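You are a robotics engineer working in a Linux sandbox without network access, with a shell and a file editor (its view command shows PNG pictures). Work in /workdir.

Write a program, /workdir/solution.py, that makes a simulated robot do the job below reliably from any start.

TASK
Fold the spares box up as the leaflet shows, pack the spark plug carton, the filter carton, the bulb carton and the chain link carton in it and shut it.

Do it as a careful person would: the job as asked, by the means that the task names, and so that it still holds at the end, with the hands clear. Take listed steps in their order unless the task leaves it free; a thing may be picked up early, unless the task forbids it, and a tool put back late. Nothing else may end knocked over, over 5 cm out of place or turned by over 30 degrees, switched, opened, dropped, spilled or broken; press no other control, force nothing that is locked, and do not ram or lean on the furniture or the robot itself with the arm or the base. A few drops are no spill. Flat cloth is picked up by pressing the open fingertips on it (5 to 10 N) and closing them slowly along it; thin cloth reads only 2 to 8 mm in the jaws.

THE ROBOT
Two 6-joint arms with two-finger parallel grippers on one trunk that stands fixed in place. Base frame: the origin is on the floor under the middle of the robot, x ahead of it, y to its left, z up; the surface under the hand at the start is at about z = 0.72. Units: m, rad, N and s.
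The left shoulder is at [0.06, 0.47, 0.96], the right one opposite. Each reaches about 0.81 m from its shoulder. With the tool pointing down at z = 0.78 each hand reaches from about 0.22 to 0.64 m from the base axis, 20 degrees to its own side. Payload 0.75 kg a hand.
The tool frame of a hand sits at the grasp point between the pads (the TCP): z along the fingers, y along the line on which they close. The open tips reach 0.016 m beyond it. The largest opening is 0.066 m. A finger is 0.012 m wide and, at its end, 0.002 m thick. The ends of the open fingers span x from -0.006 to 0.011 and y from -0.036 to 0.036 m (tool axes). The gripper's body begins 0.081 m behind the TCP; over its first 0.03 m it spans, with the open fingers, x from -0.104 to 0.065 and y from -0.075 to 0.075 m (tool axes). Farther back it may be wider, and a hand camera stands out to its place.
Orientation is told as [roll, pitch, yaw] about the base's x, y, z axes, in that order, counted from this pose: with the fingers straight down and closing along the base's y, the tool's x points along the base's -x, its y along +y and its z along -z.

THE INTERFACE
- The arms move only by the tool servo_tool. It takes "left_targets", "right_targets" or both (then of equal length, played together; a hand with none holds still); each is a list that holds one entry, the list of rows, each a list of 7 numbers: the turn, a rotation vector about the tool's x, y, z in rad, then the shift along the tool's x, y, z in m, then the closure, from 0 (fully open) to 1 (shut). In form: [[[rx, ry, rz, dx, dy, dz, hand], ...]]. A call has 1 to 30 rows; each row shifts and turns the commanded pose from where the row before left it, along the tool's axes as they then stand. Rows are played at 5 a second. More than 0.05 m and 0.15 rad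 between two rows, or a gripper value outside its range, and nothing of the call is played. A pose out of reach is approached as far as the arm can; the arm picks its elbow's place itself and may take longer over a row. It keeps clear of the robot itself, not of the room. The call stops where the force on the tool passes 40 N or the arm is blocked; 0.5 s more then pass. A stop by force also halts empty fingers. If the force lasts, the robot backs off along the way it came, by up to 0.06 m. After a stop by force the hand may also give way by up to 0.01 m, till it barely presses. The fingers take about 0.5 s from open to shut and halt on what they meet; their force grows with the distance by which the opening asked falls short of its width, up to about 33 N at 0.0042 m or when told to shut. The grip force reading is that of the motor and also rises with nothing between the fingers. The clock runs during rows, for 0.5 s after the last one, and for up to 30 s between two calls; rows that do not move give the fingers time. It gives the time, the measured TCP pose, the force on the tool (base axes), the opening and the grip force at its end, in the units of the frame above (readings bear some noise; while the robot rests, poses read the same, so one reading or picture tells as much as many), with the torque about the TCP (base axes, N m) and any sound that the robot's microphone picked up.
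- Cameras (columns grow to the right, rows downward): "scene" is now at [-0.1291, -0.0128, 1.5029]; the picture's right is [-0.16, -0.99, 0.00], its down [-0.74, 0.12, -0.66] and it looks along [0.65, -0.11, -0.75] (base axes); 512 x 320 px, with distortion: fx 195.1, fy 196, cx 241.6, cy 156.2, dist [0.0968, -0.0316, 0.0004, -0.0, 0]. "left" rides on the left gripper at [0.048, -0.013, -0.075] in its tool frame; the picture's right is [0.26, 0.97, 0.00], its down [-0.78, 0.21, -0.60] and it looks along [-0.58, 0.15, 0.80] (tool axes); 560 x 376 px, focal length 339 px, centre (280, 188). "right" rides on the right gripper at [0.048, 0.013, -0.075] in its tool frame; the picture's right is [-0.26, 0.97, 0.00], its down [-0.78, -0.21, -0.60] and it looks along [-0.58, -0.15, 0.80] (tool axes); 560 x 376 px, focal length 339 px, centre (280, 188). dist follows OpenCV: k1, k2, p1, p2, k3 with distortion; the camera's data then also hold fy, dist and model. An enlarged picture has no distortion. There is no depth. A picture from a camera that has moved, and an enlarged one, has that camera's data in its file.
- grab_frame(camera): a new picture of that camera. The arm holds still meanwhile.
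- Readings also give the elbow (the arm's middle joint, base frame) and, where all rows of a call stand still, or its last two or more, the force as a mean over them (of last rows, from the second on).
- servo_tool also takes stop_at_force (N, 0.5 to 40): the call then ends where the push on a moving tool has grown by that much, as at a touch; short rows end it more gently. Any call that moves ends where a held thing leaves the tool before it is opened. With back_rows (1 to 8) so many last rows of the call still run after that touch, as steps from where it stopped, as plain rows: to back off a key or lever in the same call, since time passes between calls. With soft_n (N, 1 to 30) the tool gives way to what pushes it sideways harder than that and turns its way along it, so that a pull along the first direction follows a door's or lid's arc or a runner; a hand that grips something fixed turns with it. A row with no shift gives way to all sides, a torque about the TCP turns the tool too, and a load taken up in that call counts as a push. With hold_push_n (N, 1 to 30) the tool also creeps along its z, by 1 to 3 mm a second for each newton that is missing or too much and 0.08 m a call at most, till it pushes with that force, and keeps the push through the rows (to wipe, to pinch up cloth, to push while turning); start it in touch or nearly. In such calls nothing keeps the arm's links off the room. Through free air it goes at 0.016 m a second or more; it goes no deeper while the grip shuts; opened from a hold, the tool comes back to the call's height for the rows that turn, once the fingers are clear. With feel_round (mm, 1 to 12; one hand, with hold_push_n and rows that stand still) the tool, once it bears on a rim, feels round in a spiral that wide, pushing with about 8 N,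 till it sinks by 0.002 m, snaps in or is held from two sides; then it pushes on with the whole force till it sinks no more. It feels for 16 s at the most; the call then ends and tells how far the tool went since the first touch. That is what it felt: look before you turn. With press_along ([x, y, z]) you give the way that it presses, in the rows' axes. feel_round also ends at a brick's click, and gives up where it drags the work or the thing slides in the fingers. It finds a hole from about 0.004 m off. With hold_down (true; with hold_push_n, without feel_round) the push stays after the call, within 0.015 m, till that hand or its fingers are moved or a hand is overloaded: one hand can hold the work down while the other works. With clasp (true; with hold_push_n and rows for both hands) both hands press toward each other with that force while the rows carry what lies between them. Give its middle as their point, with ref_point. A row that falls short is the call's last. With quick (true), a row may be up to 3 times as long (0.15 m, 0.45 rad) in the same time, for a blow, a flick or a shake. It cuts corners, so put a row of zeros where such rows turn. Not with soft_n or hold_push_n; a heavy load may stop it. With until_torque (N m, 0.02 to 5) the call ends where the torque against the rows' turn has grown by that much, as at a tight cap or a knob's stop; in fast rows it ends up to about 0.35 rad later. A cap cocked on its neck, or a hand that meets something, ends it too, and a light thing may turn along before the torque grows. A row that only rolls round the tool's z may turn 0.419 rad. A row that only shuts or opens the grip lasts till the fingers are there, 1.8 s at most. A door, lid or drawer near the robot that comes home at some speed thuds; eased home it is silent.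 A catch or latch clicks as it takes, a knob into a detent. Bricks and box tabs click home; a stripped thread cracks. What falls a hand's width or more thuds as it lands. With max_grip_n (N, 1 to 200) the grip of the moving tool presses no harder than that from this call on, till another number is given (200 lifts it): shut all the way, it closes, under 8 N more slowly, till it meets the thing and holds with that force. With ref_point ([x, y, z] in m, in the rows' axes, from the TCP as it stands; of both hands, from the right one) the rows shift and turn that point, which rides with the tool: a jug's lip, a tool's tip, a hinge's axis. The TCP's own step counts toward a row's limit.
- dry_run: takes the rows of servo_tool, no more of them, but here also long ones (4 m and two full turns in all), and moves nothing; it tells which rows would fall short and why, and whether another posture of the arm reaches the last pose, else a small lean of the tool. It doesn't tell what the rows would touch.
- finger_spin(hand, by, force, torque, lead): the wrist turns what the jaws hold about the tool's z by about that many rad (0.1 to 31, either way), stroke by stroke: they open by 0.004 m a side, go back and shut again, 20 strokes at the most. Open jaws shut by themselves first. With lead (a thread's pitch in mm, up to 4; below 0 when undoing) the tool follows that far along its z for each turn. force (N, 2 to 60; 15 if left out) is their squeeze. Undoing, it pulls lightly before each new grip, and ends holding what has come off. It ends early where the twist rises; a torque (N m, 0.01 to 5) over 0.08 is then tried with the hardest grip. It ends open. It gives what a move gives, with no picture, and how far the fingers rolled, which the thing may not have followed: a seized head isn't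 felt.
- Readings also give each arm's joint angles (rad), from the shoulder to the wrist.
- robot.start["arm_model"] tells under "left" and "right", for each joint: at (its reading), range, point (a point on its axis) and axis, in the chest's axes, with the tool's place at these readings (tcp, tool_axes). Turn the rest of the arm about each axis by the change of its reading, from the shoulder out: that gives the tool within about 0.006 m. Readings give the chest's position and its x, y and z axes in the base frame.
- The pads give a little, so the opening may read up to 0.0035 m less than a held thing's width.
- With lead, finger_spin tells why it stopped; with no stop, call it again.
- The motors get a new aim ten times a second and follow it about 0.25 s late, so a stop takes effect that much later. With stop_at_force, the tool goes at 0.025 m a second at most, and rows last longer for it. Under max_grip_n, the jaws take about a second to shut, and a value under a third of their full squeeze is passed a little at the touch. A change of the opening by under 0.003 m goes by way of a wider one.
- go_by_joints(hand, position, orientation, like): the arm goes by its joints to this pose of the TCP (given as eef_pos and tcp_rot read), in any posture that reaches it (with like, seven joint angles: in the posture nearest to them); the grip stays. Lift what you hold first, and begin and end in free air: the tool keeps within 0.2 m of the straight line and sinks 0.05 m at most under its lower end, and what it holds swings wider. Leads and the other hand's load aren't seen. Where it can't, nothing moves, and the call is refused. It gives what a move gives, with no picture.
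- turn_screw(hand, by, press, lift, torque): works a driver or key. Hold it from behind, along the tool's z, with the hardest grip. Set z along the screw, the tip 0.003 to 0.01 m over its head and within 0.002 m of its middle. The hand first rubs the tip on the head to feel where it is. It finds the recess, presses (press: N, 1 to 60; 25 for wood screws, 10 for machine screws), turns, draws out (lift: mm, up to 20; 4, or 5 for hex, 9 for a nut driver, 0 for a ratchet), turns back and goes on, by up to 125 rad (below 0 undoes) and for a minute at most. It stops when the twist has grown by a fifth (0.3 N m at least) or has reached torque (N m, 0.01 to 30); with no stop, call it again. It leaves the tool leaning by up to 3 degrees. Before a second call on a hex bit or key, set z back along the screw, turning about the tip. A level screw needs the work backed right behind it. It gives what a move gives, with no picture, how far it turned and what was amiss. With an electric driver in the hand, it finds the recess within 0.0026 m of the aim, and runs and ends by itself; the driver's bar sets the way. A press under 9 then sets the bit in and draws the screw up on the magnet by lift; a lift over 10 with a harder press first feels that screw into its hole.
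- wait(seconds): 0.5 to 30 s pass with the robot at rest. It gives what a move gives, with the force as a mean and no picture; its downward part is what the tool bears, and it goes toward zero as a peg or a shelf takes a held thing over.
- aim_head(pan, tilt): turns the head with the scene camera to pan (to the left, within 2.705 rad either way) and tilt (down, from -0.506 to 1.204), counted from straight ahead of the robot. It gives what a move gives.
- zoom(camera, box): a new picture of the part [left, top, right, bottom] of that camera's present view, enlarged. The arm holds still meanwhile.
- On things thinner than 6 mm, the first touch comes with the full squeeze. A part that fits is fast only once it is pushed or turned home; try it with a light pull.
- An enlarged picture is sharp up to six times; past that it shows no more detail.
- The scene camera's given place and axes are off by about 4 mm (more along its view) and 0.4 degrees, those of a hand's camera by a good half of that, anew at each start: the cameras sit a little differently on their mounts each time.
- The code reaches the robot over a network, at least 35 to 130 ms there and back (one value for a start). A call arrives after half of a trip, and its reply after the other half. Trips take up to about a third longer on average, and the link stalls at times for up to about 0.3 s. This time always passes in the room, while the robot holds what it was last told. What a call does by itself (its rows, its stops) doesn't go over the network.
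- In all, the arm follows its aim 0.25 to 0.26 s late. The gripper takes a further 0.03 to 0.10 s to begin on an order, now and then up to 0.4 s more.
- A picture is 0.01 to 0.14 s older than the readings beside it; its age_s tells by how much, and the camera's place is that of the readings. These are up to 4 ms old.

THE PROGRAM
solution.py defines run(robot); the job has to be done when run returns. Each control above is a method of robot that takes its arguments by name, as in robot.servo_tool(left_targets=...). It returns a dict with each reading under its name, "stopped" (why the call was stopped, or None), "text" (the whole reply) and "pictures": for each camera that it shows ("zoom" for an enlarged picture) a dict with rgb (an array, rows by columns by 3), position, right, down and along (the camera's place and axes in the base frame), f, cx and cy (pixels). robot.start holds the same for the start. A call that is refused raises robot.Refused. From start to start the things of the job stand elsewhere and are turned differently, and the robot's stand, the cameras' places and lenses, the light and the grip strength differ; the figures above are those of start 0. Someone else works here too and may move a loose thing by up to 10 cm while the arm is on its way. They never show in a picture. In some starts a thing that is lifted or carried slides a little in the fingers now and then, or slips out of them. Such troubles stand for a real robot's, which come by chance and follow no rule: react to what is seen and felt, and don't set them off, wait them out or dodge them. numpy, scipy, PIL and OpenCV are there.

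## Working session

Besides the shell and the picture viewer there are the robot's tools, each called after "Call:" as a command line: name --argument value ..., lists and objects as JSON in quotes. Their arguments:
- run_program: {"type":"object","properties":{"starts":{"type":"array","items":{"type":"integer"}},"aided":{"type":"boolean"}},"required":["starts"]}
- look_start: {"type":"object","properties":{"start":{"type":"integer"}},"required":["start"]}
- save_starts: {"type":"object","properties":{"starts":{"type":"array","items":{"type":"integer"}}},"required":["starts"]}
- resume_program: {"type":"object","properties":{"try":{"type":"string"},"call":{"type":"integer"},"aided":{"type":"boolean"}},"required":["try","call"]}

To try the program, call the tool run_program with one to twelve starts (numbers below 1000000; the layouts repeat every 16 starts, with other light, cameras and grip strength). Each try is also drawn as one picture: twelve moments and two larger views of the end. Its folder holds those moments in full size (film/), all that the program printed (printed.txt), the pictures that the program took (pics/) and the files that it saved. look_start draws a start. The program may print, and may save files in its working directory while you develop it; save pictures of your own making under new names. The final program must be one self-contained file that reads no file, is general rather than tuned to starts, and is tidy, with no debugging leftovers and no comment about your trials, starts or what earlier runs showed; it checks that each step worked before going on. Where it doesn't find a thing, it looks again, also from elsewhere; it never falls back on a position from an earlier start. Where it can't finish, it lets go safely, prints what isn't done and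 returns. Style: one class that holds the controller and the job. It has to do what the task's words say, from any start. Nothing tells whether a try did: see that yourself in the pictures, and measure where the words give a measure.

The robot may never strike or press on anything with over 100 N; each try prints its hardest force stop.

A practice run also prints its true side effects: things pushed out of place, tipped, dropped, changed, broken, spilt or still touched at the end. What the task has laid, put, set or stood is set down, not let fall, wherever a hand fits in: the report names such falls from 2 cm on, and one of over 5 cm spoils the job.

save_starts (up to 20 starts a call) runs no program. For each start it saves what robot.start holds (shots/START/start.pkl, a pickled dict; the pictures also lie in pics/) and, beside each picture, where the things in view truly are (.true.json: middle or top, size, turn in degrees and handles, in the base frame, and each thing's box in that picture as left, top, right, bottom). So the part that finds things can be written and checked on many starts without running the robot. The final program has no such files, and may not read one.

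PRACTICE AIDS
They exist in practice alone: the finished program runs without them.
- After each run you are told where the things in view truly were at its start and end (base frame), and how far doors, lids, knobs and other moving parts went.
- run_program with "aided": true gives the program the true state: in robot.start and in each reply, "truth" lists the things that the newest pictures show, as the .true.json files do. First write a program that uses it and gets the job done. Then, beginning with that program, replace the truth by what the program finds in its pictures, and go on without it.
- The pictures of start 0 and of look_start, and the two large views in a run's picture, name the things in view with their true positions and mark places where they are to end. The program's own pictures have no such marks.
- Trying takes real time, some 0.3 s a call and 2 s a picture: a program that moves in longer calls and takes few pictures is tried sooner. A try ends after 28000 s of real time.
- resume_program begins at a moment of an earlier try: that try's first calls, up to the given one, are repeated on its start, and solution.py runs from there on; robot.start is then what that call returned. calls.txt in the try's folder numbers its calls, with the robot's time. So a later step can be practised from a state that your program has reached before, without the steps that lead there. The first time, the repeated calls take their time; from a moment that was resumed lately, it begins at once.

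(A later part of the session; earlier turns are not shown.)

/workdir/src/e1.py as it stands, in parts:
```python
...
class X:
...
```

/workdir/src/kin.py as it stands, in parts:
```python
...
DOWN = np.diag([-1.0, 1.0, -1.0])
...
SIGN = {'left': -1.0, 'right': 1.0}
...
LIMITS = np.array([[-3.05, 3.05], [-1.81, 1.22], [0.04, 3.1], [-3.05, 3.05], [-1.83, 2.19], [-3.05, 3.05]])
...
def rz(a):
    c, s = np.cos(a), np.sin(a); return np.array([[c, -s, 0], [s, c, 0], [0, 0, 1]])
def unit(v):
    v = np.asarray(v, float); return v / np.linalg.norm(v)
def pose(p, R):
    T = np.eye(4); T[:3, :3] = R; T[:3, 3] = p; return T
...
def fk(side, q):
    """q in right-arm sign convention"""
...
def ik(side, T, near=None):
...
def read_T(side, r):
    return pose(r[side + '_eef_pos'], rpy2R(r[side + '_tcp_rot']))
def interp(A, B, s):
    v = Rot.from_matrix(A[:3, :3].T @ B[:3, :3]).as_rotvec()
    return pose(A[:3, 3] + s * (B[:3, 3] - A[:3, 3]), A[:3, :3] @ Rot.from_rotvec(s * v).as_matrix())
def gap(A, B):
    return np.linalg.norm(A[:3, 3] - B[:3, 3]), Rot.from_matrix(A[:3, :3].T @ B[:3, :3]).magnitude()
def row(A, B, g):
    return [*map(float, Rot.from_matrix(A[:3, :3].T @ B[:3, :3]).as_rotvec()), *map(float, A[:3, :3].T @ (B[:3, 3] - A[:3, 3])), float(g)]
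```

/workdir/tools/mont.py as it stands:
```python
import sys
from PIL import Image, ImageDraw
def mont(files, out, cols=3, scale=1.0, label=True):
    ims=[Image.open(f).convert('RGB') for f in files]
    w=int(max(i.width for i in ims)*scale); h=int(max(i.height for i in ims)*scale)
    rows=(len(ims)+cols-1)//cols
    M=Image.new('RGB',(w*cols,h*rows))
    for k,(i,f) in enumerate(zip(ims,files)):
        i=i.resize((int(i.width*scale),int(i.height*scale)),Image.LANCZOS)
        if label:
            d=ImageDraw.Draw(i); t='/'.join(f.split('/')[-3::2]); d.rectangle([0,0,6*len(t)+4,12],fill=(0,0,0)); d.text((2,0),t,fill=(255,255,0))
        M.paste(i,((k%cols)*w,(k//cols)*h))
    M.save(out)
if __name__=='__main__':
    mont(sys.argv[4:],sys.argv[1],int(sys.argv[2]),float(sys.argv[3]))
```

View /workdir/tmp/m.png

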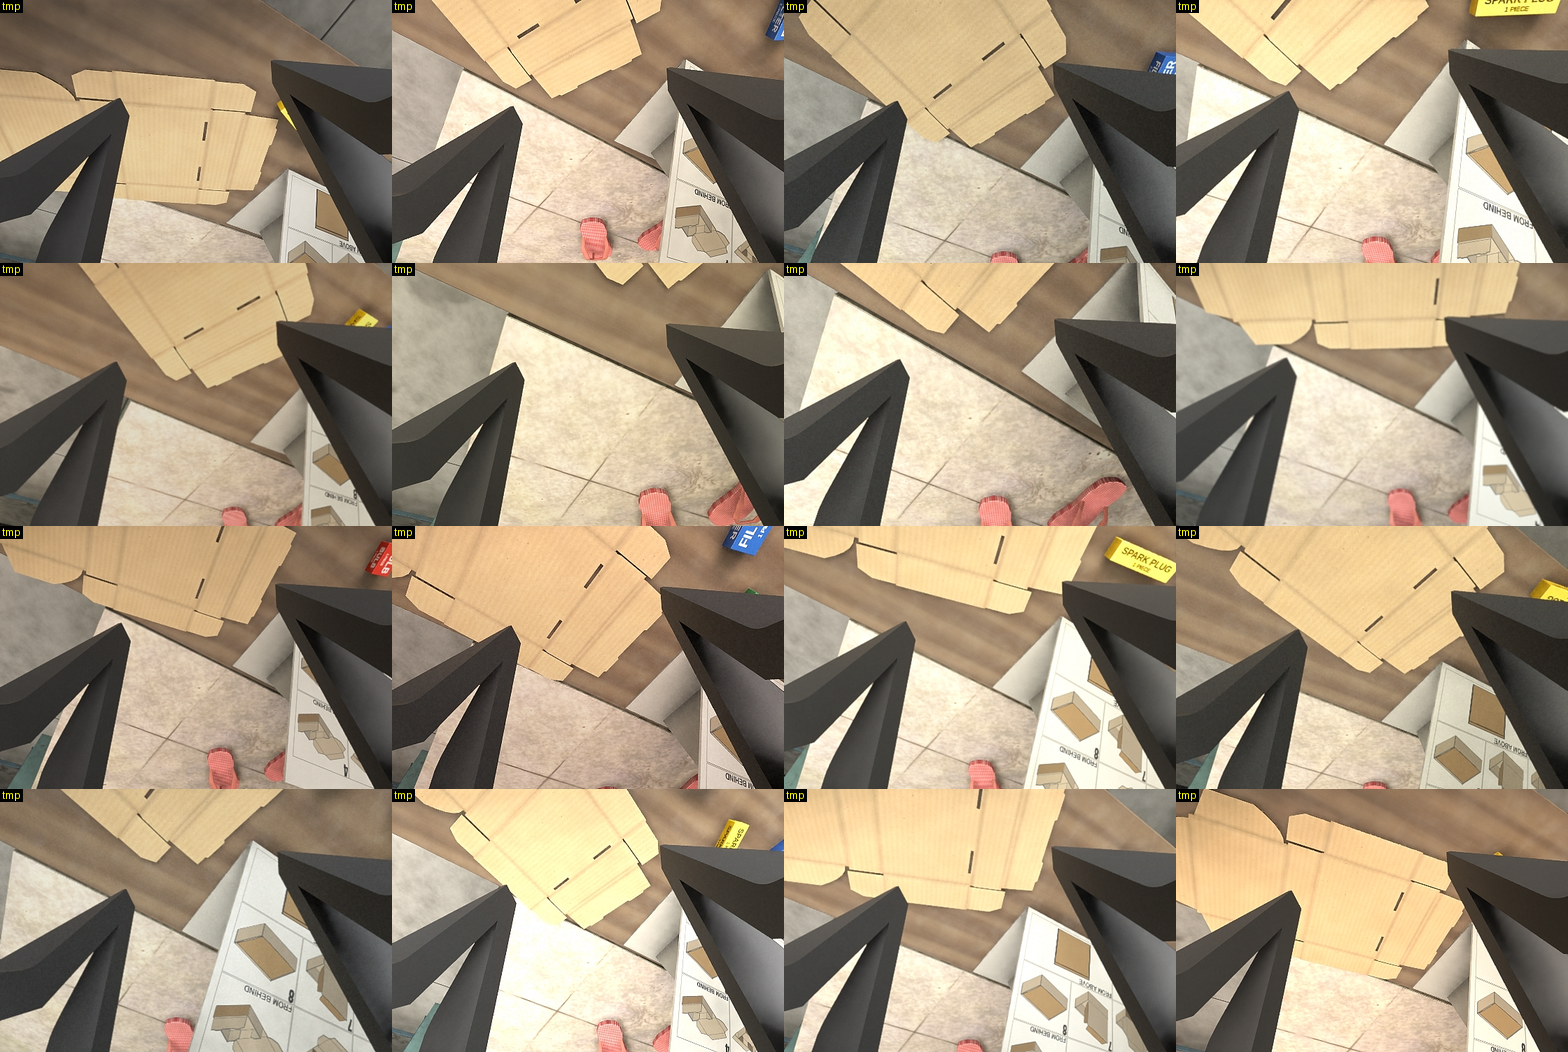

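```bash
cd /workdir; cat > tools/cal1.py <<'EOF'
import sys; sys.path.insert(0,'src')
from kin import *
from PIL import Image
from scipy.optimize import least_squares
np.set_printoptions(precision=2, suppress=True, linewidth=200)
HALF=np.array([(0,-172.5),(31,-172.5),(31.5,-175.5),(63.5,-175.5),(64,-172.5),(80.5,-172.5),(83.5,-126.5),(83.5,-120.5),(87.5,-120.5),(87.5,-71),(88.7,-71),(88.7,-127.5),(123,-127.5),(133,-108),(133,-68.4),(134.7,-68.4),(134.7,68.4),(133,68.4),(133,103),(123,122.5),(89.5,122.5),(89.5,69),(86.5,69),(86.5,119.6),(82.3,119.6),(82.3,125),(91,127),(99,132),(108,142),(122.3,168),(122.3,229),(82.3,244),(82.3,251.5),(77,252.5),(66,291.5),(0,291.5)])
SLOT=np.array([(29.5,-67.5),(29.5,-63),(65.5,-63),(65.5,-67.5),(29.5,-67.5)])
def samples():
    P=[];N=[];I=[]
    k=0
    for poly in (HALF,SLOT):
        for a,b in zip(poly[:-1],poly[1:]):
            l=np.linalg.norm(b-a); k+=1
            if l<7: continue
            t=(b-a)/l; n=np.array([t[1],-t[0]])
            for s in np.linspace(2.5,l-2.5,max(2,int(l/3))):
                for m in (1,-1):
                    p=a+s*t; P.append([m*p[0],p[1],0]); N.append([m*n[0],n[1],0]); I.append(k-1)
    return np.array(P)/1000,np.array(N),np.array(I)
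P0,N0,I0=samples()
def camT(c):
    R=np.stack([c['right'],c['down'],c['along']],1); U,_,V=np.linalg.svd(R); return pose(c['position'],U@V)
def prj(c,T,P):
    d=(P-T[:3,3])@T[:3,:3]; return np.stack([c['cx']-.5+c['f']*d[...,0]/d[...,2],c['cy']-.5+c['f']*d[...,1]/d[...,2]],-1),d[...,2]
def samp(im,uv,bv=np.nan):
    sh=uv.shape[:-1]; u=uv.reshape(sh[0],-1,2).astype('f')
    return cv2.remap(im,u[...,0],u[...,1],cv2.INTER_LINEAR,borderMode=cv2.BORDER_CONSTANT,borderValue=(bv,)*4).reshape(sh+im.shape[2:])
def mv(T,x): return T@pose(x[3:6],Rot.from_rotvec(x[:3]).as_matrix())
def fit(c,B,fing,draw=None):
    rgb=c['rgb'].astype('f'); P=P0@B[:3,:3].T+B[:3,3]; N=N0@B[:3,:3].T
    rb=cv2.GaussianBlur(rgb[...,0]-rgb[...,2],(0,0),1.5); top=np.percentile(rb[~fing],90)
    card=((rb>0.72*top)&(rgb[...,0]>0.75*np.median(rgb[...,0][rb>top]))).astype('f'); card[fing]=np.nan
    T=camT(c); best=(-1,None)
    for a in np.arange(-.08,.081,.01):
        for b in np.arange(-.08,.081,.01):
            for g in np.arange(-.09,.091,.03):
                T1=mv(T,[a,b,g,0,0,0]); s=np.nansum(samp(card,prj(c,T1,P[::3]-.004*N[::3])[0])-samp(card,prj(c,T1,P[::3]+.004*N[::3])[0]))
                if s>best[0]: best=(s,T1)
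    T=best[1]; rgb[fing]=np.nan
    for R in (10,7,4,3,3):
        uv,z=prj(c,T,P); t=prj(c,T,P+.001*np.cross([0,0,1],N))[0]-uv; t/=np.linalg.norm(t,axis=1)[:,None]; n=np.stack([t[:,1],-t[:,0]],1)
        n*=np.sign(np.sum(n*(prj(c,T,P+.001*N)[0]-uv),1))[:,None]
        o=np.arange(-R-2,R+2.01,.5); pr=samp(rgb,uv[:,None]+o[None,:,None]*n[:,None])
        ref=np.nanmedian(rgb[card==1],0); d=np.linalg.norm(pr-ref,axis=2)
        g=d[:,2:]-d[:,:-2]; ok=np.isfinite(g).all(1)&(z>0.02); g=np.nan_to_num(g)
        k=1+np.argmax(g[:,1:-1],1); i=np.arange(len(k)); a,b,cc=g[i,k-1],g[i,k],g[i,k+1]
        off=o[k+1]+.5*np.clip(.5*(a-cc)/np.minimum(a-2*b+cc,-1e-6),-1,1); ok&=b>12
        tg=uv+off[:,None]*n
        f=lambda x:np.sum((prj(c,mv(T,x),P[ok])[0]-tg[ok])*n[ok],1)
        s=least_squares(f,np.zeros(6),loss='cauchy',f_scale=R/4); T=mv(T,s.x)
    cov=np.linalg.inv(s.jac.T@s.jac+1e-6*np.eye(6))
    if draw:
        im=cv2.resize(c['rgb'],None,fx=2,fy=2)
        for u,k in zip(prj(c,T,P)[0],ok): 
            if abs(u).max()<1000: cv2.circle(im,tuple(int(round(v*2+.5)) for v in u),1,(0,0,255) if k else (255,0,0),-1)
        Image.fromarray(im).save(draw)
    return T,dict(idx=np.where(ok)[0],tg=tg[ok],n=n[ok],res=s.fun,sd=np.sqrt(np.diag(cov)))
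if __name__=='__main__':
    L=[e for e in pickle.load(open('runs/004_start0/log.pkl','rb')) if e['tag']=='cal']
    B=pose([0.462,-0.184,0.723],rz(np.radians(158)))
    st=np.stack([e['pic']['rgb'].astype('f') for e in L]); fing=(st[...,0]-st[...,2]).max(0)<35
    fing=cv2.dilate(fing.astype('uint8'),np.ones((5,5)))>0
    O=[]
    for k,e in enumerate(L):
        c=e['pic']; T,o=fit(c,B,fing,'tmp/f%02d.png'%k); T0=camT(c); Tt=read_T('right',e['r']); M=np.linalg.inv(Tt)@T0
        Tr=T@np.linalg.inv(M); O.append((c,T,o))
        print(k,len(o['res']),'%.2f'%np.median(abs(o['res'])),'sd',o['sd'][3:]*1000,'tcp d',(Tr[:3,3]-Tt[:3,3])*1000,'rot tool',np.degrees(Rot.from_matrix(Tt[:3,:3].T@Tr[:3,:3]).as_rotvec()),'dq',np.degrees(ik('right',Tr)-ik('right',Tt)))
    pickle.dump(O,open('tmp/cal1.pkl','wb'))
    # refine edges
    ne=I0.max()+1
    def f(x):
        out=[]
        for k,(c,T,o) in enumerate(O):
            i=o['idx']; P=(P0[i]+N0[i]*x[I0[i],None]/1000)@B[:3,:3].T+B[:3,3]; c2=dict(c,f=c['f']+x[ne])
            out.append(np.sum((prj(c2,mv(T,x[ne+1+6*k:ne+7+6*k]/1000),P)[0]-o['tg'])*o['n'],1))
        return np.concatenate(out+[x[:ne]*.5])
    s=least_squares(f,np.zeros(ne+1+6*len(O)),loss='soft_l1',f_scale=.3,max_nfev=15)
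    E=list(zip(HALF[:-1],HALF[1:]))+list(zip(SLOT[:-1],SLOT[1:]))
    for k in range(ne):
        if (I0==k).any(): print(E[k],'%.2f'%s.x[k])
    print('df',s.x[ne],np.median(abs(s.fun)))
EOF
time python3 tools/cal1.py
```

```text
0 195 0.20 sd [0.86 0.75 0.37] tcp d [-2.28  3.72  0.55] rot tool [-0.76 -0.49  2.26] dq [ 0.26 -0.41  0.32  0.81 -0.5   2.42]
1 319 0.25 sd [0.78 0.7  0.21] tcp d [-2.5   3.    1.79] rot tool [-0.64 -0.34  2.53] dq [ 0.71 -0.62  0.48 -0.14 -0.72  3.32]
2 168 0.16 sd [2.61 2.13 0.4 ] tcp d [2.37 5.36 3.45] rot tool [-0.21  0.77  2.76] dq [ 0.16  0.67 -1.51  0.8   1.04  2.71]
3 252 0.14 sd [1.24 1.21 0.94] tcp d [-1.85  1.35  4.12] rot tool [ 0.12 -0.74  2.63] dq [ 0.26 -0.88  0.26  0.23 -0.14  2.89]
4 313 0.18 sd [0.87 1.48 0.38] tcp d [-4.75  1.16 -0.88] rot tool [-0.54 -0.9   2.15] dq [ 0.54 -1.02  1.58  0.11 -1.57  2.69]
5 443 0.22 sd [0.62 0.68 0.27] tcp d [-2.    2.71  1.49] rot tool [-0.36 -1.04  2.38] dq [ 0.77 -0.88  0.7  -0.04 -1.23  3.18]
6 289 0.33 sd [0.69 0.52 0.2 ] tcp d [-1.59  1.94  1.93] rot tool [-0.71 -0.74  2.55] dq [ 0.53 -0.88  0.74  0.1  -1.07  3.04]
7 319 0.21 sd [0.6  0.44 0.21] tcp d [-1.55  1.13  1.9 ] rot tool [-0.58 -0.64  2.62] dq [ 0.42 -0.7   0.7  -0.12 -0.97  3.11]
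8 288 0.24 sd [0.55 0.79 0.52] tcp d [-3.25  3.83  0.78] rot tool [-0.89  0.71  2.21] dq [ 0.23 -0.41  0.26  0.99 -0.54  2.26]
9 256 0.19 sd [0.86 1.2  0.38] tcp d [-1.27  3.26  1.71] rot tool [-1.15  0.6   1.87] dq [-0.07 -0.44  0.16  1.1  -0.34  1.9 ]
10 359 0.32 sd [0.67 0.78 0.51] tcp d [-0.2   0.82  2.85] rot tool [-0.04 -0.86  2.66] dq [ 0.14 -0.71  0.45  0.15 -0.68  2.82]
11 255 0.32 sd [1.12 1.98 0.82] tcp d [-0.36  0.2   3.05] rot tool [-0.2  -0.78  2.5 ] dq [-0.1  -0.7   0.52  0.43 -0.49  2.3 ]
12 203 0.14 sd [1.48 1.7  1.22] tcp d [-1.41 -0.98  3.41] rot tool [ 0.48 -0.92  2.79] dq [ 0.08 -1.16  0.84  0.07 -0.74  2.9 ]
13 336 0.21 sd [0.94 0.65 0.38] tcp d [ 0.72 -0.01  1.66] rot tool [ 0.62 -1.1   2.2 ] dq [-0.31 -0.71  0.6   0.54 -0.84  1.99]
14 343 0.21 sd [0.45 1.02 0.35] tcp d [-1.84  3.43  1.5 ] rot tool [-1.07  0.1   2.02] dq [ 0.12 -0.46  0.34  0.86 -0.6   2.2 ]
15 204 0.13 sd [1.48 1.39 0.52] tcp d [-1.22  4.57  1.02] rot tool [-0.76  0.94  1.89] dq [ 0.05 -0.   -0.38  1.16 -0.05  2.08]
16 323 0.28 sd [0.82 1.04 0.31] tcp d [-0.56  1.88  1.69] rot tool [-0.08 -1.09  2.19] dq [-0.04 -0.68  0.47  0.65 -0.65  2.17]
17 264 0.18 sd [0.5  0.64 0.36] tcp d [-1.04  1.91  1.96] rot tool [-0.51 -0.97  2.44] dq [ 0.49 -0.95  0.63  0.24 -1.    2.89]
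18 183 0.18 sd [0.56 0.65 0.35] tcp d [-1.8   2.06  1.46] rot tool [-0.26 -0.85  2.44] dq [ 0.13 -0.69  0.64  0.56 -0.68  2.4 ]
19 401 0.28 sd [0.38 0.87 0.32] tcp d [-1.36  2.31  1.82] rot tool [-0.44 -0.96  2.41] dq [ 0.36 -0.89  0.75  0.37 -1.01  2.65]
20 255 0.17 sd [0.95 1.24 0.4 ] tcp d [-2.34  4.19  1.25] rot tool [-0.74  0.77  2.2 ] dq [ 0.19 -0.22 -0.09  0.99 -0.2   2.29]
21 363 0.25 sd [0.91 1.1  0.2 ] tcp d [-4.85  3.82 -0.37] rot tool [-0.34 -0.61  2.26] dq [ 0.72 -0.61  0.83  0.45 -0.75  2.96]
22 283 0.24 sd [0.88 1.15 0.52] tcp d [-3.63  3.85 -1.14] rot tool [-0.86 -0.43  2.16] dq [ 0.5  -0.51  0.76  0.64 -1.16  2.69]
23 375 0.25 sd [0.82 1.01 0.51] tcp d [-0.71  1.44  2.91] rot tool [ 0.13 -0.84  2.51] dq [ 0.17 -0.68  0.27  0.25 -0.45  2.66]
(array([   0. , -172.5]), array([  31. , -172.5])) 0.28
(array([  31.5, -175.5]), array([  63.5, -175.5])) 0.25
(array([  64. , -172.5]), array([  80.5, -172.5])) 0.10
(array([  80.5, -172.5]), array([  83.5, -126.5])) 0.20
(array([  87.5, -120.5]), array([ 87.5, -71. ])) 0.28
(array([ 88.7, -71. ]), array([  88.7, -127.5])) -0.57
(array([  88.7, -127.5]), array([ 123. , -127.5])) 1.15
(array([ 123. , -127.5]), array([ 133., -108.])) -0.22
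(array([ 133., -108.]), array([133. , -68.4])) -0.67
(array([134.7, -68.4]), array([134.7,  68.4])) -0.51
(array([133. ,  68.4]), array([133., 103.])) -0.78
(array([133., 103.]), array([123. , 122.5])) -0.61
(array([123. , 122.5]), array([ 89.5, 122.5])) 0.44
(array([ 89.5, 122.5]), array([89.5, 69. ])) 0.20
(array([86.5, 69. ]), array([ 86.5, 119.6])) -0.09
(array([ 82.3, 125. ]), array([ 91., 127.])) -0.07
(array([ 91., 127.]), array([ 99., 132.])) -0.57
(array([ 99., 132.]), array([108., 142.])) -0.91
(array([108., 142.]), array([122.3, 168. ])) -0.66
(array([122.3, 168. ]), array([122.3, 229. ])) -0.60
(array([122.3, 229. ]), array([ 82.3, 244. ])) 0.68
(array([ 82.3, 244. ]), array([ 82.3, 251.5])) 0.39
(array([ 77. , 252.5]), array([ 66. , 291.5])) -0.36
(array([ 66. , 291.5]), array([  0. , 291.5])) -0.26
(array([ 29.5, -63. ]), array([ 65.5, -63. ])) 0.38
(array([ 65.5, -67.5]), array([ 29.5, -67.5])) 0.14
df 0.7522878336025879 0.11371506603208043
real	0m17.212s
user	0m19.233s
sys	0m0.328s
```

```bash
cd /workdir; python3 - <<'EOF'
s=open('src/e1.py').read()
open('src/x.py','w').write(s[:s.index('def run')])
EOF
cat > src/e2.py <<'EOF'
def jac(a,q):
    T=fk(a,q); J=np.zeros((6,6))
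    for j in range(6):
        U=fk(a,q+1e-5*np.eye(6)[j]); J[:3,j]=(U[:3,3]-T[:3,3])/1e-5; J[3:,j]=Rot.from_matrix(U[:3,:3]@T[:3,:3].T).as_rotvec()/1e-5
    return J
def run(robot):
    x=X(robot); a='right'
    np.set_printoptions(precision=1, suppress=True, linewidth=200)
    def show(tag):
        r=x.r; T=read_T(a,r); q=ik(a,T); tau=jac(a,q).T@np.r_[r[a+'_ft_force'],r[a+'_moment']]
        print(tag,r['stopped'],'z %.1f'%(T[2,3]*1000),'dp',(x.cmd[a][:3,3]-T[:3,3])*1000,'dq',(ik(a,x.cmd[a])-q)*1000,'tau*10',tau*10,r[a+'_ft_force'])
    def to(T,n=1,z=0,**k):
        P=[interp(x.cmd[a],T,i/n) for i in range(n+1)]
        x.r=robot.servo_tool(right_targets=[[row(P[i],P[i+1],x.g[a]) for i in range(n)]+[[0]*6+[x.g[a]]]*z],**k); x.cmd[a]=T
    T=pose([0.40,-0.33,0.80],DOWN)
    x.r=robot.go_by_joints(hand=a,position=list(T[:3,3]),orientation=[0,0,0]); x.cmd[a]=T; show('gbj')
    q=ik(a,T)
    for s in (1,1,-1,-1,-1,1):
        q=q+s*0.03*np.array([1,1,-1,1,1,1]); to(fk(a,q),2); show('j%d'%s)
        x.r=robot.wait(seconds=1); show('   wait')
    x.g[a]=1
    to(pose([0.40,-0.33,0.75],DOWN),4); show('down')
    for i in range(14):
        to(pose([0.40,-0.33,0.75-0.003*(i+1)],DOWN)); show('p')
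    x.r=robot.wait(seconds=3); show('   wait')
    for i in range(8):
        to(pose([0.40,-0.33+0.004*(i+1),0.708],DOWN)); show('slide')
    for i in range(8):
        to(pose([0.40,-0.298,0.708+0.006*(i+1)],DOWN)); show('up')
    to(pose([0.40,-0.33,0.8],DOWN),3); show('up')
    to(pose([0.40,-0.33,0.76],DOWN),3); show('down')
    to(pose([0.40,-0.33,0.70],DOWN),10,stop_at_force=4); show('stop')
    print(x.r['text'][:300])
EOF
cat src/kin.py src/x.py src/e2.py > solution.py
```

```text
(no output)
```

Call:
run_program --starts '[8]' --aided true

```text
start 8: the program ran to its end; ended at 53 s after 48 calls; force stops 2, the hardest at 42 N; side effects: none; picture: runs/005_start8/film.png
truly, at the start (base frame, m): spares box middle [0.368, -0.262, 0.721], turned 147.0 degrees; spark plug carton middle [0.537, 0.105, 0.731], turned 174.0 degrees; spares box inside top [0.367, -0.263, 0.723], turned 147.0 degrees; filter carton middle [0.611, 0.165, 0.731], turned -70.0 degrees; bulb carton middle [0.465, 0.058, 0.73], turned -25.0 degrees; chain link carton middle [0.577, 0.236, 0.729], turned 66.0 degrees; spares box front wall middle [0.42, -0.182, 0.721], turned to -0.0 degrees (shut 90.0, open 0.0); spares box right side middle [0.275, -0.201, 0.721], turned to 0.0 degrees (shut 90.0, open 0.0); spares box wall top middle [0.435, -0.159, 0.721], turned to -0.0 degrees (shut 90.0, open 0.0); spares box right front ear middle [0.329, -0.12, 0.721], turned to -0.0 degrees (shut 90.0, open 0.0); spares box inner wall middle [0.45, -0.137, 0.721], turned to 0.0 degrees (shut 90.0, open 0.0); spares box back wall middle [0.315, -0.342, 0.721], turned to -0.0 degrees (shut 90.0, open 0.0); spares box right back ear middle [0.223, -0.281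, 0.721], turned to 0.0 degrees (shut 90.0, open 0.0); spares box left side middle [0.46, -0.323, 0.721], turned to 0.0 degrees (shut 90.0, open 0.0); spares box left front ear middle [0.514, -0.241, 0.721], turned to -0.0 degrees (shut 90.0, open 0.0); spares box left back ear middle [0.407, -0.402, 0.721], turned to 0.0 degrees (shut 90.0, open 0.0)
truly, at the end (base frame, m): spares box middle [0.368, -0.259, 0.721], turned 147.0 degrees; spark plug carton middle [0.537, 0.105, 0.731], turned 174.0 degrees; spares box inside top [0.368, -0.261, 0.723], turned 147.0 degrees; filter carton middle [0.611, 0.165, 0.731], turned -70.0 degrees; bulb carton middle [0.465, 0.058, 0.73], turned -25.0 degrees; chain link carton middle [0.577, 0.236, 0.729], turned 66.0 degrees; spares box left side middle [0.461, -0.319, 0.722], turned to 0.2 degrees (shut 90.0, open 0.0); spares box left back ear middle [0.409, -0.399, 0.722], turned to 0.7 degrees (shut 90.0, open 0.0); spares box back wall middle [0.316, -0.339, 0.722], turned to 0.0 degrees (shut 90.0, open 0.0); spares box left front ear middle [0.514, -0.238, 0.722], turned to 0.0 degrees (shut 90.0, open 0.0); spares box left lid wing middle [0.349, -0.472, 0.722], turned to 0.0 degrees (shut 90.0, open 0.0); spares box front wall middle [0.421, -0.179, 0.722], turned to 0.1 degrees (shut 90.0, open 0.0); spares box lid middle [0.267, -0.415, 0.722], turned to -0.0 degrees (shut 90.0, open 0.0); spares box wall top middle [0.436, -0.156, 0.722], turned to 0.0 degrees (shut 90.0, open 0.0); spares box right side middle [0.276, -0.199, 0.721], turned to 0.0 degrees (shut 90.0, open 0.0); spares box right back ear middle [0.224, -0.279, 0.722], turned to 0.1 degrees (shut 90.0, open 0.0)
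truly, parts that move: spares box front wall turns from 90 (shut) to 0 (open) degrees: -0 at the start, -0 to 0.1 on the way, 0.1 at the end; spares box right side turns from 90 (shut) to 0 (open) degrees: 0 at the start, 0 to 0 on the way, 0 at the end; spares box wall top turns from 90 (shut) to 0 (open) degrees: -0 at the start, -0 to -0 on the way, 0 at the end; spares box right front ear turns from 90 (shut) to 0 (open) degrees: -0 at the start, -0 to -0 on the way, -0 at the end; spares box inner wall turns from 90 (shut) to 0 (open) degrees: 0 at the start, 0 to 0 on the way, 0 at the end; spares box back wall turns from 90 (shut) to 0 (open) degrees: -0 at the start, -0 to 0.2 on the way, 0 at the end; spares box right back ear turns from 90 (shut) to 0 (open) degrees: 0 at the start, 0 to 0.1 on the way, 0.1 at the end; spares box left side turns from 90 (shut) to 0 (open) degrees: 0 at the start, 0 to 0.2 on the way, 0.2 at the end
8] dq [  6.3  98.5 -31.4   9.6 -67.3   3.3] tau*10 [-3.6  4.4 22.1 -1.4 10.9 -0.6] [-4.9, -3.5, 2.1]
slide None z 739.9 dp [  2.5   4.  -31.9] dq [  2.9  97.1 -28.7  12.7 -69.6  -2.6] tau*10 [-1.2  4.  20.5 -0.9 10.  -0.6] [-4.8, -2.8, 1.9]
slide None z 739.6 dp [  3.1   4.6 -31.6] dq [  3.5  97.5 -32.1  12.7 -66.7  -1.9] tau*10 [-5.3  2.8 20.5 -1.8 10.7 -0.3] [-4.4, -3.8, 2.4]
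slide None z 739.3 dp [  2.7   5.2 -31.3] dq [  5.3  96.1 -31.7  12.6 -65.8  -2.1] tau*10 [-1.4  2.9 20.9 -0.3 10.7  0. ] [-5.0, -2.9, 2.4]
up None z 739.6 dp [  5.2   6.1 -25.6] dq [  4.4  78.9 -26.4  12.3 -69.5  -2.6] tau*10 [-1.5 16.2 13.7 -0.4  2.9 -0.2] [-1.6, -1.3, -3.4]
up None z 743.8 dp [  5.8   5.8 -23.8] dq [  3.5  73.5 -24.6  10.6 -67.7  -1.1] tau*10 [-2.2 11.6  1.6 -1.6 -2.9 -0.8] [1.2, -0.3, -3.9]
up None z 750.1 dp [  5.4   5.9 -24.1] dq [  4.2  73.3 -21.7  10.4 -70.3  -0.1] tau*10 [-1.3 14.   5.3 -0.8 -1.4 -0.4] [0.4, -0.3, -4.1]
up None z 756.3 dp [  5.1   5.4 -24.3] dq [  3.1  72.6 -18.8  10.9 -71.7  -2.4] tau*10 [-2.9 14.2  3.5 -1.2 -2.7 -0.3] [1.1, -0.4, -4.5]
up None z 762.6 dp [  5.    5.5 -24.6] dq [  3.5  72.7 -17.   10.7 -73.6  -1.7] tau*10 [-1.4 11.5  1.7 -0.9 -3.2 -0.4] [1.1, 0.0, -3.9]
up None z 768.0 dp [  5.4   5.7 -24. ] dq [  2.8  70.7 -15.8  12.5 -74.6  -2.8] tau*10 [-2.3 12.5  4.  -1.3 -1.9 -0.4] [0.8, -0.4, -3.8]
up None z 773.4 dp [  5.5   5.7 -23.4] dq [  3.1  68.  -13.2  11.  -76.3  -1.1] tau*10 [ 1.  10.3  6.8 -0.4  0.1 -0.7] [-0.6, -0.2, -2.7]
up None z 778.5 dp [  5.8   5.8 -22.5] dq [  2.3  64.9 -11.6  12.7 -76.6  -3.1] tau*10 [ 0.6 22.8 19.  -0.7  3.2 -0.8] [-2.1, -1.1, -5.3]
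up None z 827.4 dp [  1.7  -0.2 -27.4] dq [ -6.4  66.   14.6  10.2 -86.  -10.2] tau*10 [  1.   -2.5 -21.6   0.8 -13.2   0.4] [5.5, 2.7, -1.8]
down None z 794.7 dp [ -0.1  -1.1 -34.7] dq [ -6.1  94.3   0.2   9.7 -84.3  -8.4] tau*10 [  0.  -14.2 -12.5   0.3  -2.6   0.2] [1.3, 0.6, 3.3]
stop stopped in row 10 (right hand): the force on the tool changed by as much as was asked; the commanded pose now lies on the row's line, as far along as the tool got z 738.9 dp [  0.6  -0.2 -38.9] dq [ -3.1 116.3 -24.9   6.6 -85.3  -3.6] tau*10 [-0.3 -5.6 -5.3  0.5 -2.5  0.6] [0.5, 0.3, 0.8]
t: 53.0
left_eef_pos: [0.4193, 0.7622, 0.9925]
left_tcp_rot: [-0.014, 0.017, 0.005]
left_ft_force: [-0.6, 0.1, 0.1]
left_moment: [0.04, 0.0, -0.01]
left_opening: 0.066
left_gripper_force: 0.0
left_joint angles: [-0.682, 0.387, 0.0, 1.262, -0.002, 1.517, -0.677]
left_elbow: [0.1911, 0.576, 1.2151]
ri
```

```bash
cd /workdir; cut -c1-220 runs/005*/printed.txt | tr -s ' ' | head -38
```

```text
gbj None z 798.3 dp [ 1.4 -1.3 1.7] dq [-4.8 -3.4 -2.2 0.2 3.4 -1. ] tau*10 [ 0.1 -8.5 -11. 0.9 -3.4 0.9] [1.7, 1.0, 1.6]
j1 None z 790.4 dp [5.6 4.4 4.7] dq [ 3.7 -4.8 -15.2 2.7 1.4 5.6] tau*10 [-0.9 3.5 22.3 -2.1 11.7 -1.1] [-5.5, -3.1, 1.7]
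 wait None z 790.5 dp [5.3 4.1 4.6] dq [ 3.3 -5.4 -13.6 2.7 0.4 5.2] tau*10 [ 0.7 5.3 21. -1.7 10.4 -1.4] [-5.0, -2.5, 0.9]
j1 None z 785.6 dp [5.5 4. 4.7] dq [ 1.3 -4.1 -16.5 4.4 4.8 -1.7] tau*10 [-0.3 1.2 18.1 -0.9 10. 0.1] [-4.8, -2.5, 2.0]
 wait None z 785.3 dp [5.9 3. 5. ] dq [ 1. -6. -14.7 -2.2 2.8 -1.4] tau*10 [ 3. 0.1 17.2 0.9 9.8 0.3] [-5.1, -1.6, 2.2]
j-1 None z 785.3 dp [ 4.9 -0.1 9.8] dq [ -6.7 -29. 4. 2.7 -5.8 -10.6] tau*10 [ 2.1 -1.2 -22. 2.4 -12.2 1.1] [5.6, 3.6, -2.5]
 wait None z 785.8 dp [5.4 0.2 9.3] dq [ -6.5 -24.3 -2.1 2.5 0. -9.3] tau*10 [ 3.4 0.7 -18.4 2.3 -10.5 0.7] [4.8, 3.5, -2.6]
j-1 None z 790.7 dp [ 4.7 -0.1 9.3] dq [ -2.8 -26.6 2.1 -6.4 -4. -2.9] tau*10 [ -0.2 2.4 -20.4 2.2 -12.5 1.5] [6.0, 2.9, -3.5]
 wait None z 790.8 dp [4.9 0.1 9.2] dq [ -2.5 -25.8 1. -6.4 -3.8 -2.6] tau*10 [ 1.1 -0.9 -22. 1.5 -12.2 0.7] [5.9, 3.0, -2.5]
j-1 None z 795.7 dp [ 4.9 -0. 9.2] dq [ -6. -26.6 2.4 3.3 -6.6 -11.9] tau*10 [ 2.3 1.9 -16.9 2.1 -9.9 1. ] [4.9, 2.8, -2.7]
 wait None z 795.8 dp [5.1 0.3 9.1] dq [ -5.4 -25.7 1.2 3.3 -6.4 -11.4] tau*10 [ 0.2 5.2 -15.3 1.3 -10.1 1.2] [5.1, 2.3, -3.7]
j1 None z 794.9 dp [6.1 4.1 5.1] dq [ 3.8 -4.3 -17.5 0.7 4.4 5.3] tau*10 [-2.5 5.4 21.8 -2.6 11. -1.2] [-4.9, -3.1, 1.0]
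 wait None z 794.4 dp [6. 3.9 5.6] dq [ 3.6 -6.4 -16.2 0.2 4.3 5.6] tau*10 [ 0. -0.1 16.1 -1. 9.3 -0.6] [-4.5, -2.0, 2.1]
down None z 747.3 dp [3.7 3.2 2.7] dq [ 2.8 -3.2 -9. 4.7 0.3 -1. ] tau*10 [-5.2 -7.5 2.5 -2. 4. -0.3] [-0.9, -2.0, 3.2]
p None z 744.2 dp [4. 3.3 2.8] dq [ 3.1 -3.7 -8.7 3.4 -1.4 0.4] tau*10 [-5.9 -4.9 5. -1.8 4.6 -0.2] [-1.2, -2.3, 2.7]
p None z 740.9 dp [4.3 3.1 3.1] dq [ 2.7 -5. -7.8 2.1 -2.8 1. ] tau*10 [-0.6 -1.5 9.1 -0.2 6.4 -0.3] [-2.3, -1.2, 2.3]
p None z 738.9 dp [4.3 3.2 2.1] dq [ 3. -2.1 -8.1 2.1 -5.4 1.3] tau*10 [-1.1 -9.6 9.9 -0.5 9. -0.3] [-3.4, -1.8, 5.3]
p None z 738.7 dp [ 4.1 3.2 -0.7] dq [ 3. 5.8 -8.8 2.9 -11.7 2.6] tau*10 [ -1.5 -36.4 12.1 -0.2 17.5 -0. ] [-7.0, -3.3, 15.2]
p None z 738.5 dp [ 4. 3.2 -3.5] dq [ 3.1 13.6 -9.1 2.9 -19.1 2.7] tau*10 [ -7. -60.9 11.2 -2.1 24.6 -0.1] [-8.8, -5.7, 24.0]
p None z 738.5 dp [ 3.8 3.2 -6.5] dq [ 3.3 21.8 -9.3 2.9 -27.2 2.9] tau*10 [ -2.6 -77.6 12.5 -0.8 30.2 -0.3] [-11.4, -5.5, 30.2]
p None z 738.5 dp [ 3.6 3.1 -9.5] dq [ 2.8 30.7 -10.9 4.2 -32.6 1.3] tau*10 [ -4.6 -98.4 5.8 -1.5 33. -0.4] [-11.6, -6.2, 36.7]
p stopped in row 1 (right hand): the force on the tool passed its limit at 42 N (the readings are from after the stop); the commanded pose is now the measured one z 739.1 dp [ 2.9 2.2 -13.1] dq [ 0.4 40.6 -11.1 6.
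p None z 739.3 dp [ 2.3 2. -16.3] dq [ 1. 49.9 -12.7 5.7 -42.8 1.2] tau*10 [ 3.1 -12.8 -1.2 0.7 3.4 -0.3] [-1.3, 0.3, 4.5]
p None z 739.1 dp [ 2.2 2. -19.1] dq [ 1.1 57.9 -13.6 5.7 -49.9 1.3] tau*10 [ -2. -37.3 3.1 -0.3 12.8 -0. ] [-4.7, -2.5, 14.0]
p None z 739.0 dp [ 2.1 2. -22. ] dq [ 0.8 66.9 -16.1 7.1 -54.5 -0.2] tau*10 [ -2.4 -48. 7.8 -1.1 18.7 -0.4] [-7.0, -3.7, 18.7]
p None z 738.9 dp [ 1.9 2. -24.9] dq [ 1. 75. -16.9 7.1 -61.9 0.1] tau*10 [ 3.4 -72.4 4.9 1.1 24.3 -0.1] [-9.5, -2.9, 27.0]
p None z 738.6 dp [ 1.9 1.9 -27.6] dq [ 0.3 83.6 -19.8 8.5 -65.7 -1.8] tau*10 [ 1.4 -92. 1.2 0.5 28.4 0.1] [-10.4, -3.8, 33.6]
p stopped in row 1 (right hand): the force on the tool passed its limit at 40 N (the readings are from after the stop); the commanded pose is now the measured one z 738.9 dp [ 1.9 1.6 -30.9] dq [ -0.5 93.1 -21.1 8.
 wait None z 739.0 dp [ 1.8 1.6 -31. ] dq [ -0.4 93.2 -20.7 8.5 -74.4 -0.4] tau*10 [-0.6 -2.5 0.5 -0.4 1.1 -0.3] [-0.3, -0.4, 1.0]
slide None z 739.0 dp [ 1.8 5.4 -31. ] dq [ 8.2 95.3 -26.1 11.8 -71.9 -1.7] tau*10 [-7.7 0. 14. -3. 8. -0.6] [-2.8, -3.6, 2.4]
slide None z 739.4 dp [ 2.6 4.1 -31.4] dq [ 4.5 97.6 -29.5 9.8 -68.2 1.3] tau*10 [-1.8 0.6 19.3 -1.3 10.4 -0.7] [-4.8, -2.8, 3.0]
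slide None z 739.9 dp [ 2.7 4.7 -31.9] dq [ 4.7 99. -30.4 13. -69.6 -1.1] tau*10 [-0.6 2.3 21. -1.1 10.7 -0.8] [-5.2, -2.7, 2.6]
slide None z 739.9 dp [ 2.5 4.7 -31.9] dq [ 4.8 98.3 -29.8 12.9 -69.6 -0.9] tau*10 [-4.3 -0.3 19.5 -1.8 11.2 -0.6] [-4.6, -3.5, 3.4]
slide None z 739.8 dp [ 2.6 5. -31.8] dq [ 6.3 98.5 -31.4 9.6 -67.3 3.3] tau*10 [-3.6 4.4 22.1 -1.4 10.9 -0.6] [-4.9, -3.5, 2.1]
slide None z 739.9 dp [ 2.5 4. -31.9] dq [ 2.9 97.1 -28.7 12.7 -69.6 -2.6] tau*10 [-1.2 4. 20.5 -0.9 10. -0.6] [-4.8, -2.8, 1.9]
slide None z 739.6 dp [ 3.1 4.6 -31.6] dq [ 3.5 97.5 -32.1 12.7 -66.7 -1.9] tau*10 [-5.3 2.8 20.5 -1.8 10.7 -0.3] [-4.4, -3.8, 2.4]
slide None z 739.3 dp [ 2.7 5.2 -31.3] dq [ 5.3 96.1 -31.7 12.6 -65.8 -2.1] tau*10 [-1.4 2.9 20.9 -0.3 10.7 0. ] [-5.0, -2.9, 2.4]
up None z 739.6 dp [ 5.2 6.1 -25.6] dq [ 4.4 78.9 -26.4 12.3 -69.5 -2.6] tau*10 [-1.5 16.2 13.7 -0.4 2.9 -0.2] [-1.6, -1.3, -3.4]
```

```bash
cd /workdir
cat > src/x.py <<'EOF'
np.set_printoptions(precision=1, suppress=True, linewidth=200)
BAND=np.array([.0045,.011,.009,.003,.005,.007])
TIPX,TIPZ=0.0025,0.016
def frame(z,y=None,x=None):
    z=unit(z)
    if y is not None:
        y=unit(np.array(y)-z*np.dot(y,z)); x=np.cross(y,z)
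    else:
        x=unit(np.array(x)-z*np.dot(x,z)); y=np.cross(z,x)
    return np.stack([x,y,z],1)
def lean(az,tilt):
    """tool z when the hand's body leans toward azimuth az (deg) by tilt (deg)"""
    a,t=np.radians([az,tilt]); return -np.array([np.cos(a)*np.sin(t),np.sin(a)*np.sin(t),np.cos(t)])
def sd(a): return np.sin(np.radians(a))
def cd(a): return np.cos(np.radians(a))
class X:
    def __init__(s, robot):
        s.robot=robot; s.r=robot.start; s.log=[]
        s.cmd={a:read_T(a,s.r) for a in SIGN}; s.des=dict(s.cmd)
        s.w={a:s.r[a+'_opening']*1000 for a in SIGN}
        s.bias={a:np.zeros(6) for a in SIGN}; s.dirn={a:np.zeros(6) for a in SIGN}
        s.off={a:np.zeros(3) for a in SIGN}
        s.scene=s.snap('scene'); s.B=None
    def T(s,p,R,w,f=0):
        """box-frame (mm) place p of the tip of finger f (+1,-1; 0 middle)"""
        R=s.B[:3,:3]@R; P=s.B[:3,:3]@(np.array(p)/1000)+s.B[:3,3]
        return pose(P-R@[TIPX,f*w/2000,TIPZ],R),w
    def go(s,v=0.03,free=False,quiet=False,hold=0,opts={},**paths):
        paths={a:(p if isinstance(p,list) else [p]) for a,p in paths.items()}
        m=max(len(p) for p in paths.values()); seq={a:[(s.des[a],s.w[a])] for a in paths}
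        for k in range(m):
            n=1
            for a,p in paths.items():
                T,w=p[min(k,len(p)-1)]; d,an=gap(seq[a][-1][0],T); n=max(n,int(np.ceil(max(d/v,an/0.11,abs(w-seq[a][-1][1])/25)-1e-6)))
            for a,p in paths.items():
                T,w=p[min(k,len(p)-1)]; T0,w0=seq[a][-1]
                seq[a]+=[(interp(T0,T,i/n),w0+(w-w0)*i/n) for i in range(1,n+1)]
        rows={};Q={}
        for a,sq in seq.items():
            qs=[ik(a,pose(T[:3,3]+s.off[a],T[:3,:3])) for T,w in sq]
            if any(q is None for q in qs): raise RuntimeError(a+' out of reach')
            qs=np.array(qs)
            if (qs<LIMITS[:,0]).any() or (qs>LIMITS[:,1]).any() or abs(np.diff(qs,axis=0)).max()>1: raise RuntimeError(a+' limits %s %s'%(qs.min(0),qs.max(0)))
            rows[a]=[];Q[a]=qs
            for k in range(1,len(sq)):
                s.dirn[a]=np.clip(s.dirn[a]+(qs[k]-qs[k-1])/0.002,-1,1)
                C=fk(a,qs[k]-s.bias[a]+BAND*s.dirn[a]); rows[a].append(row(s.cmd[a],C,np.clip(1-sq[k][1]/66,0,1))); s.cmd[a]=C
            rows[a]+=[[0]*6+rows[a][-1][6:]]*hold
            s.des[a],s.w[a]=sq[-1]
        n=len(rows[a])
        for k in range(0,n,30):
            s.r=s.robot.servo_tool(**{a+'_targets':[rows[a][k:k+30]] for a in rows},**opts)
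            snd=[l for l in s.r['text'].split('\n') if 'sound' in l or 'heard' in l or 'click' in l]
            if snd: print('   SOUND',snd)
            if s.r['stopped']:
                print('STOP',s.r['stopped'])
                for a in rows: s.cmd[a]=read_T(a,s.r); s.des[a]=s.at(a)
                break
        for a in rows:
            if free and not s.r['stopped']: s.bias[a]+=ik(a,read_T(a,s.r))-Q[a][-1]
            if not quiet: print('  ',a[0],'err',s.err(a),'F',s.B[:3,:3].T@s.r[a+'_ft_force'] if s.B is not None else '','w %.1f'%(s.r[a+'_opening']*1000))
    def at(s,a):
        T=read_T(a,s.r); T[:3,3]-=s.off[a]; return T
    def err(s,a):
        e=(s.at(a)-s.des[a])[:3]@[0,0,TIPZ,1]*1000
        return e if s.B is None else s.B[:3,:3].T@e
    def touch(s,a,p,R,w,f=0,adj=True):
        """lower onto the surface at box-frame p; adjusts the z offset"""
        p=np.array(p,float)
        s.go(**{a:s.T(p+[0,0,20],R,w,f)},free=True,quiet=True); s.go(**{a:s.T(p+[0,0,9],R,w,f)},v=.006,free=True,quiet=True,hold=2)
        f0=s.r[a+'_mean force'][2]; out=[]
        for h in np.arange(6,-16,-3.):
            s.go(**{a:s.T(p+[0,0,h],R,w,f)},quiet=True,hold=2); df=s.r[a+'_mean force'][2]-f0; out.append((h,s.err(a)[2],df))
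            if s.err(a)[2]>2.5: break
        z=h+s.err(a)[2]; print('touch',a,np.array(out).ravel(),'surface at %.1f'%z)
        if adj: s.off[a][2]+=z/1000; s.des[a]=s.des[a].copy(); s.des[a][2,3]-=z/1000
    def snap(s,cam,box=None,tag=''):
        r=s.robot.grab_frame(camera=cam) if box is None else s.robot.zoom(camera=cam,box=[float(b) for b in box])
        p=list(r['pictures'].values())[0]; s.truth={t['name']:t for t in r.get('truth',[])}
        s.log.append(dict(cam=cam,tag=tag,pic=p,r={k:v for k,v in s.r.items() if k!='pictures'},truth=s.truth))
        return p
    def zoomat(s,P,z=6,tag=''):
        c=s.scene; d=np.array(P)-c['position']
        x,y=d@c['right']/(d@c['along']),d@c['down']/(d@c['along']); r2=x*x+y*y; k=1+c['dist'][0]*r2+c['dist'][1]*r2*r2
        u,v=c['cx']+c['f']*x*k,c['cy']+c['fy']*y*k
        return s.snap('scene',[u-256/z,v-160/z,u+256/z,v+160/z],tag)
    def look(s,tag='',upd=True):
        if s.B is None: P=s.truth['spares box']['centre'] if 'spares box' in s.truth else [0.37,-0.15,0.72]
        else: P=s.B[:3,3]
        s.zoomat(np.array(P)+[0,0,0.03],5.5,tag); b=s.truth.get('spares box')
        if b and upd: s.B=pose([*b['centre'][:2],0.72],rz(np.radians(b['yaw'])))
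        print('#',tag,b and (b['centre'],b['yaw'],b['tilt']),' '.join('%s=%.0f'%(''.join(w[0] for w in n.split()[2:]),t['now']) for n,t in sorted(s.truth.items()) if 'now' in t and abs(t['now'])>0.5))
EOF
cat > src/e3.py <<'EOF'
def run(robot):
    x=X(robot); x.look('start')
    Rh=frame(lean(150,25),y=[1,1,0]); Rh=frame(lean(150,25),x=[-1,1,0])
    Rl=frame(lean(0,45),x=[0,1,0])
    x.go(right=x.T([-20,20,80],Rh,0),left=x.T([150,20,80],Rl,30,1),free=True)
    print(Rl)
    f=1 if Rl[2,1]<0 else -1
    x.touch('right',[-20,20,3],Rh,0)
    x.touch('left',[148,0,0],Rl,30,f); x.look('touch')
    for px in (138,132,126,118):
        x.go(left=x.T([px,0,-1.5],Rl,30,f),v=.004); x.look('slide %d'%px,False)
    x.snap('left')
    for a in (30,60,90):
        x.go(left=[x.T([86.6+32*cd(b),0,32*sd(b)],Rl,30,f) for b in (a-15,a)],v=.006); x.look('arc %d'%a,False)
    x.go(left=x.T([150,0,32],Rl,30,f),v=.01); x.look('rel',False)
    robot.wait(seconds=5); x.look('wait',False)
EOF
cat src/kin.py src/x.py src/e3.py > solution.py
```

```text
(no output)
```

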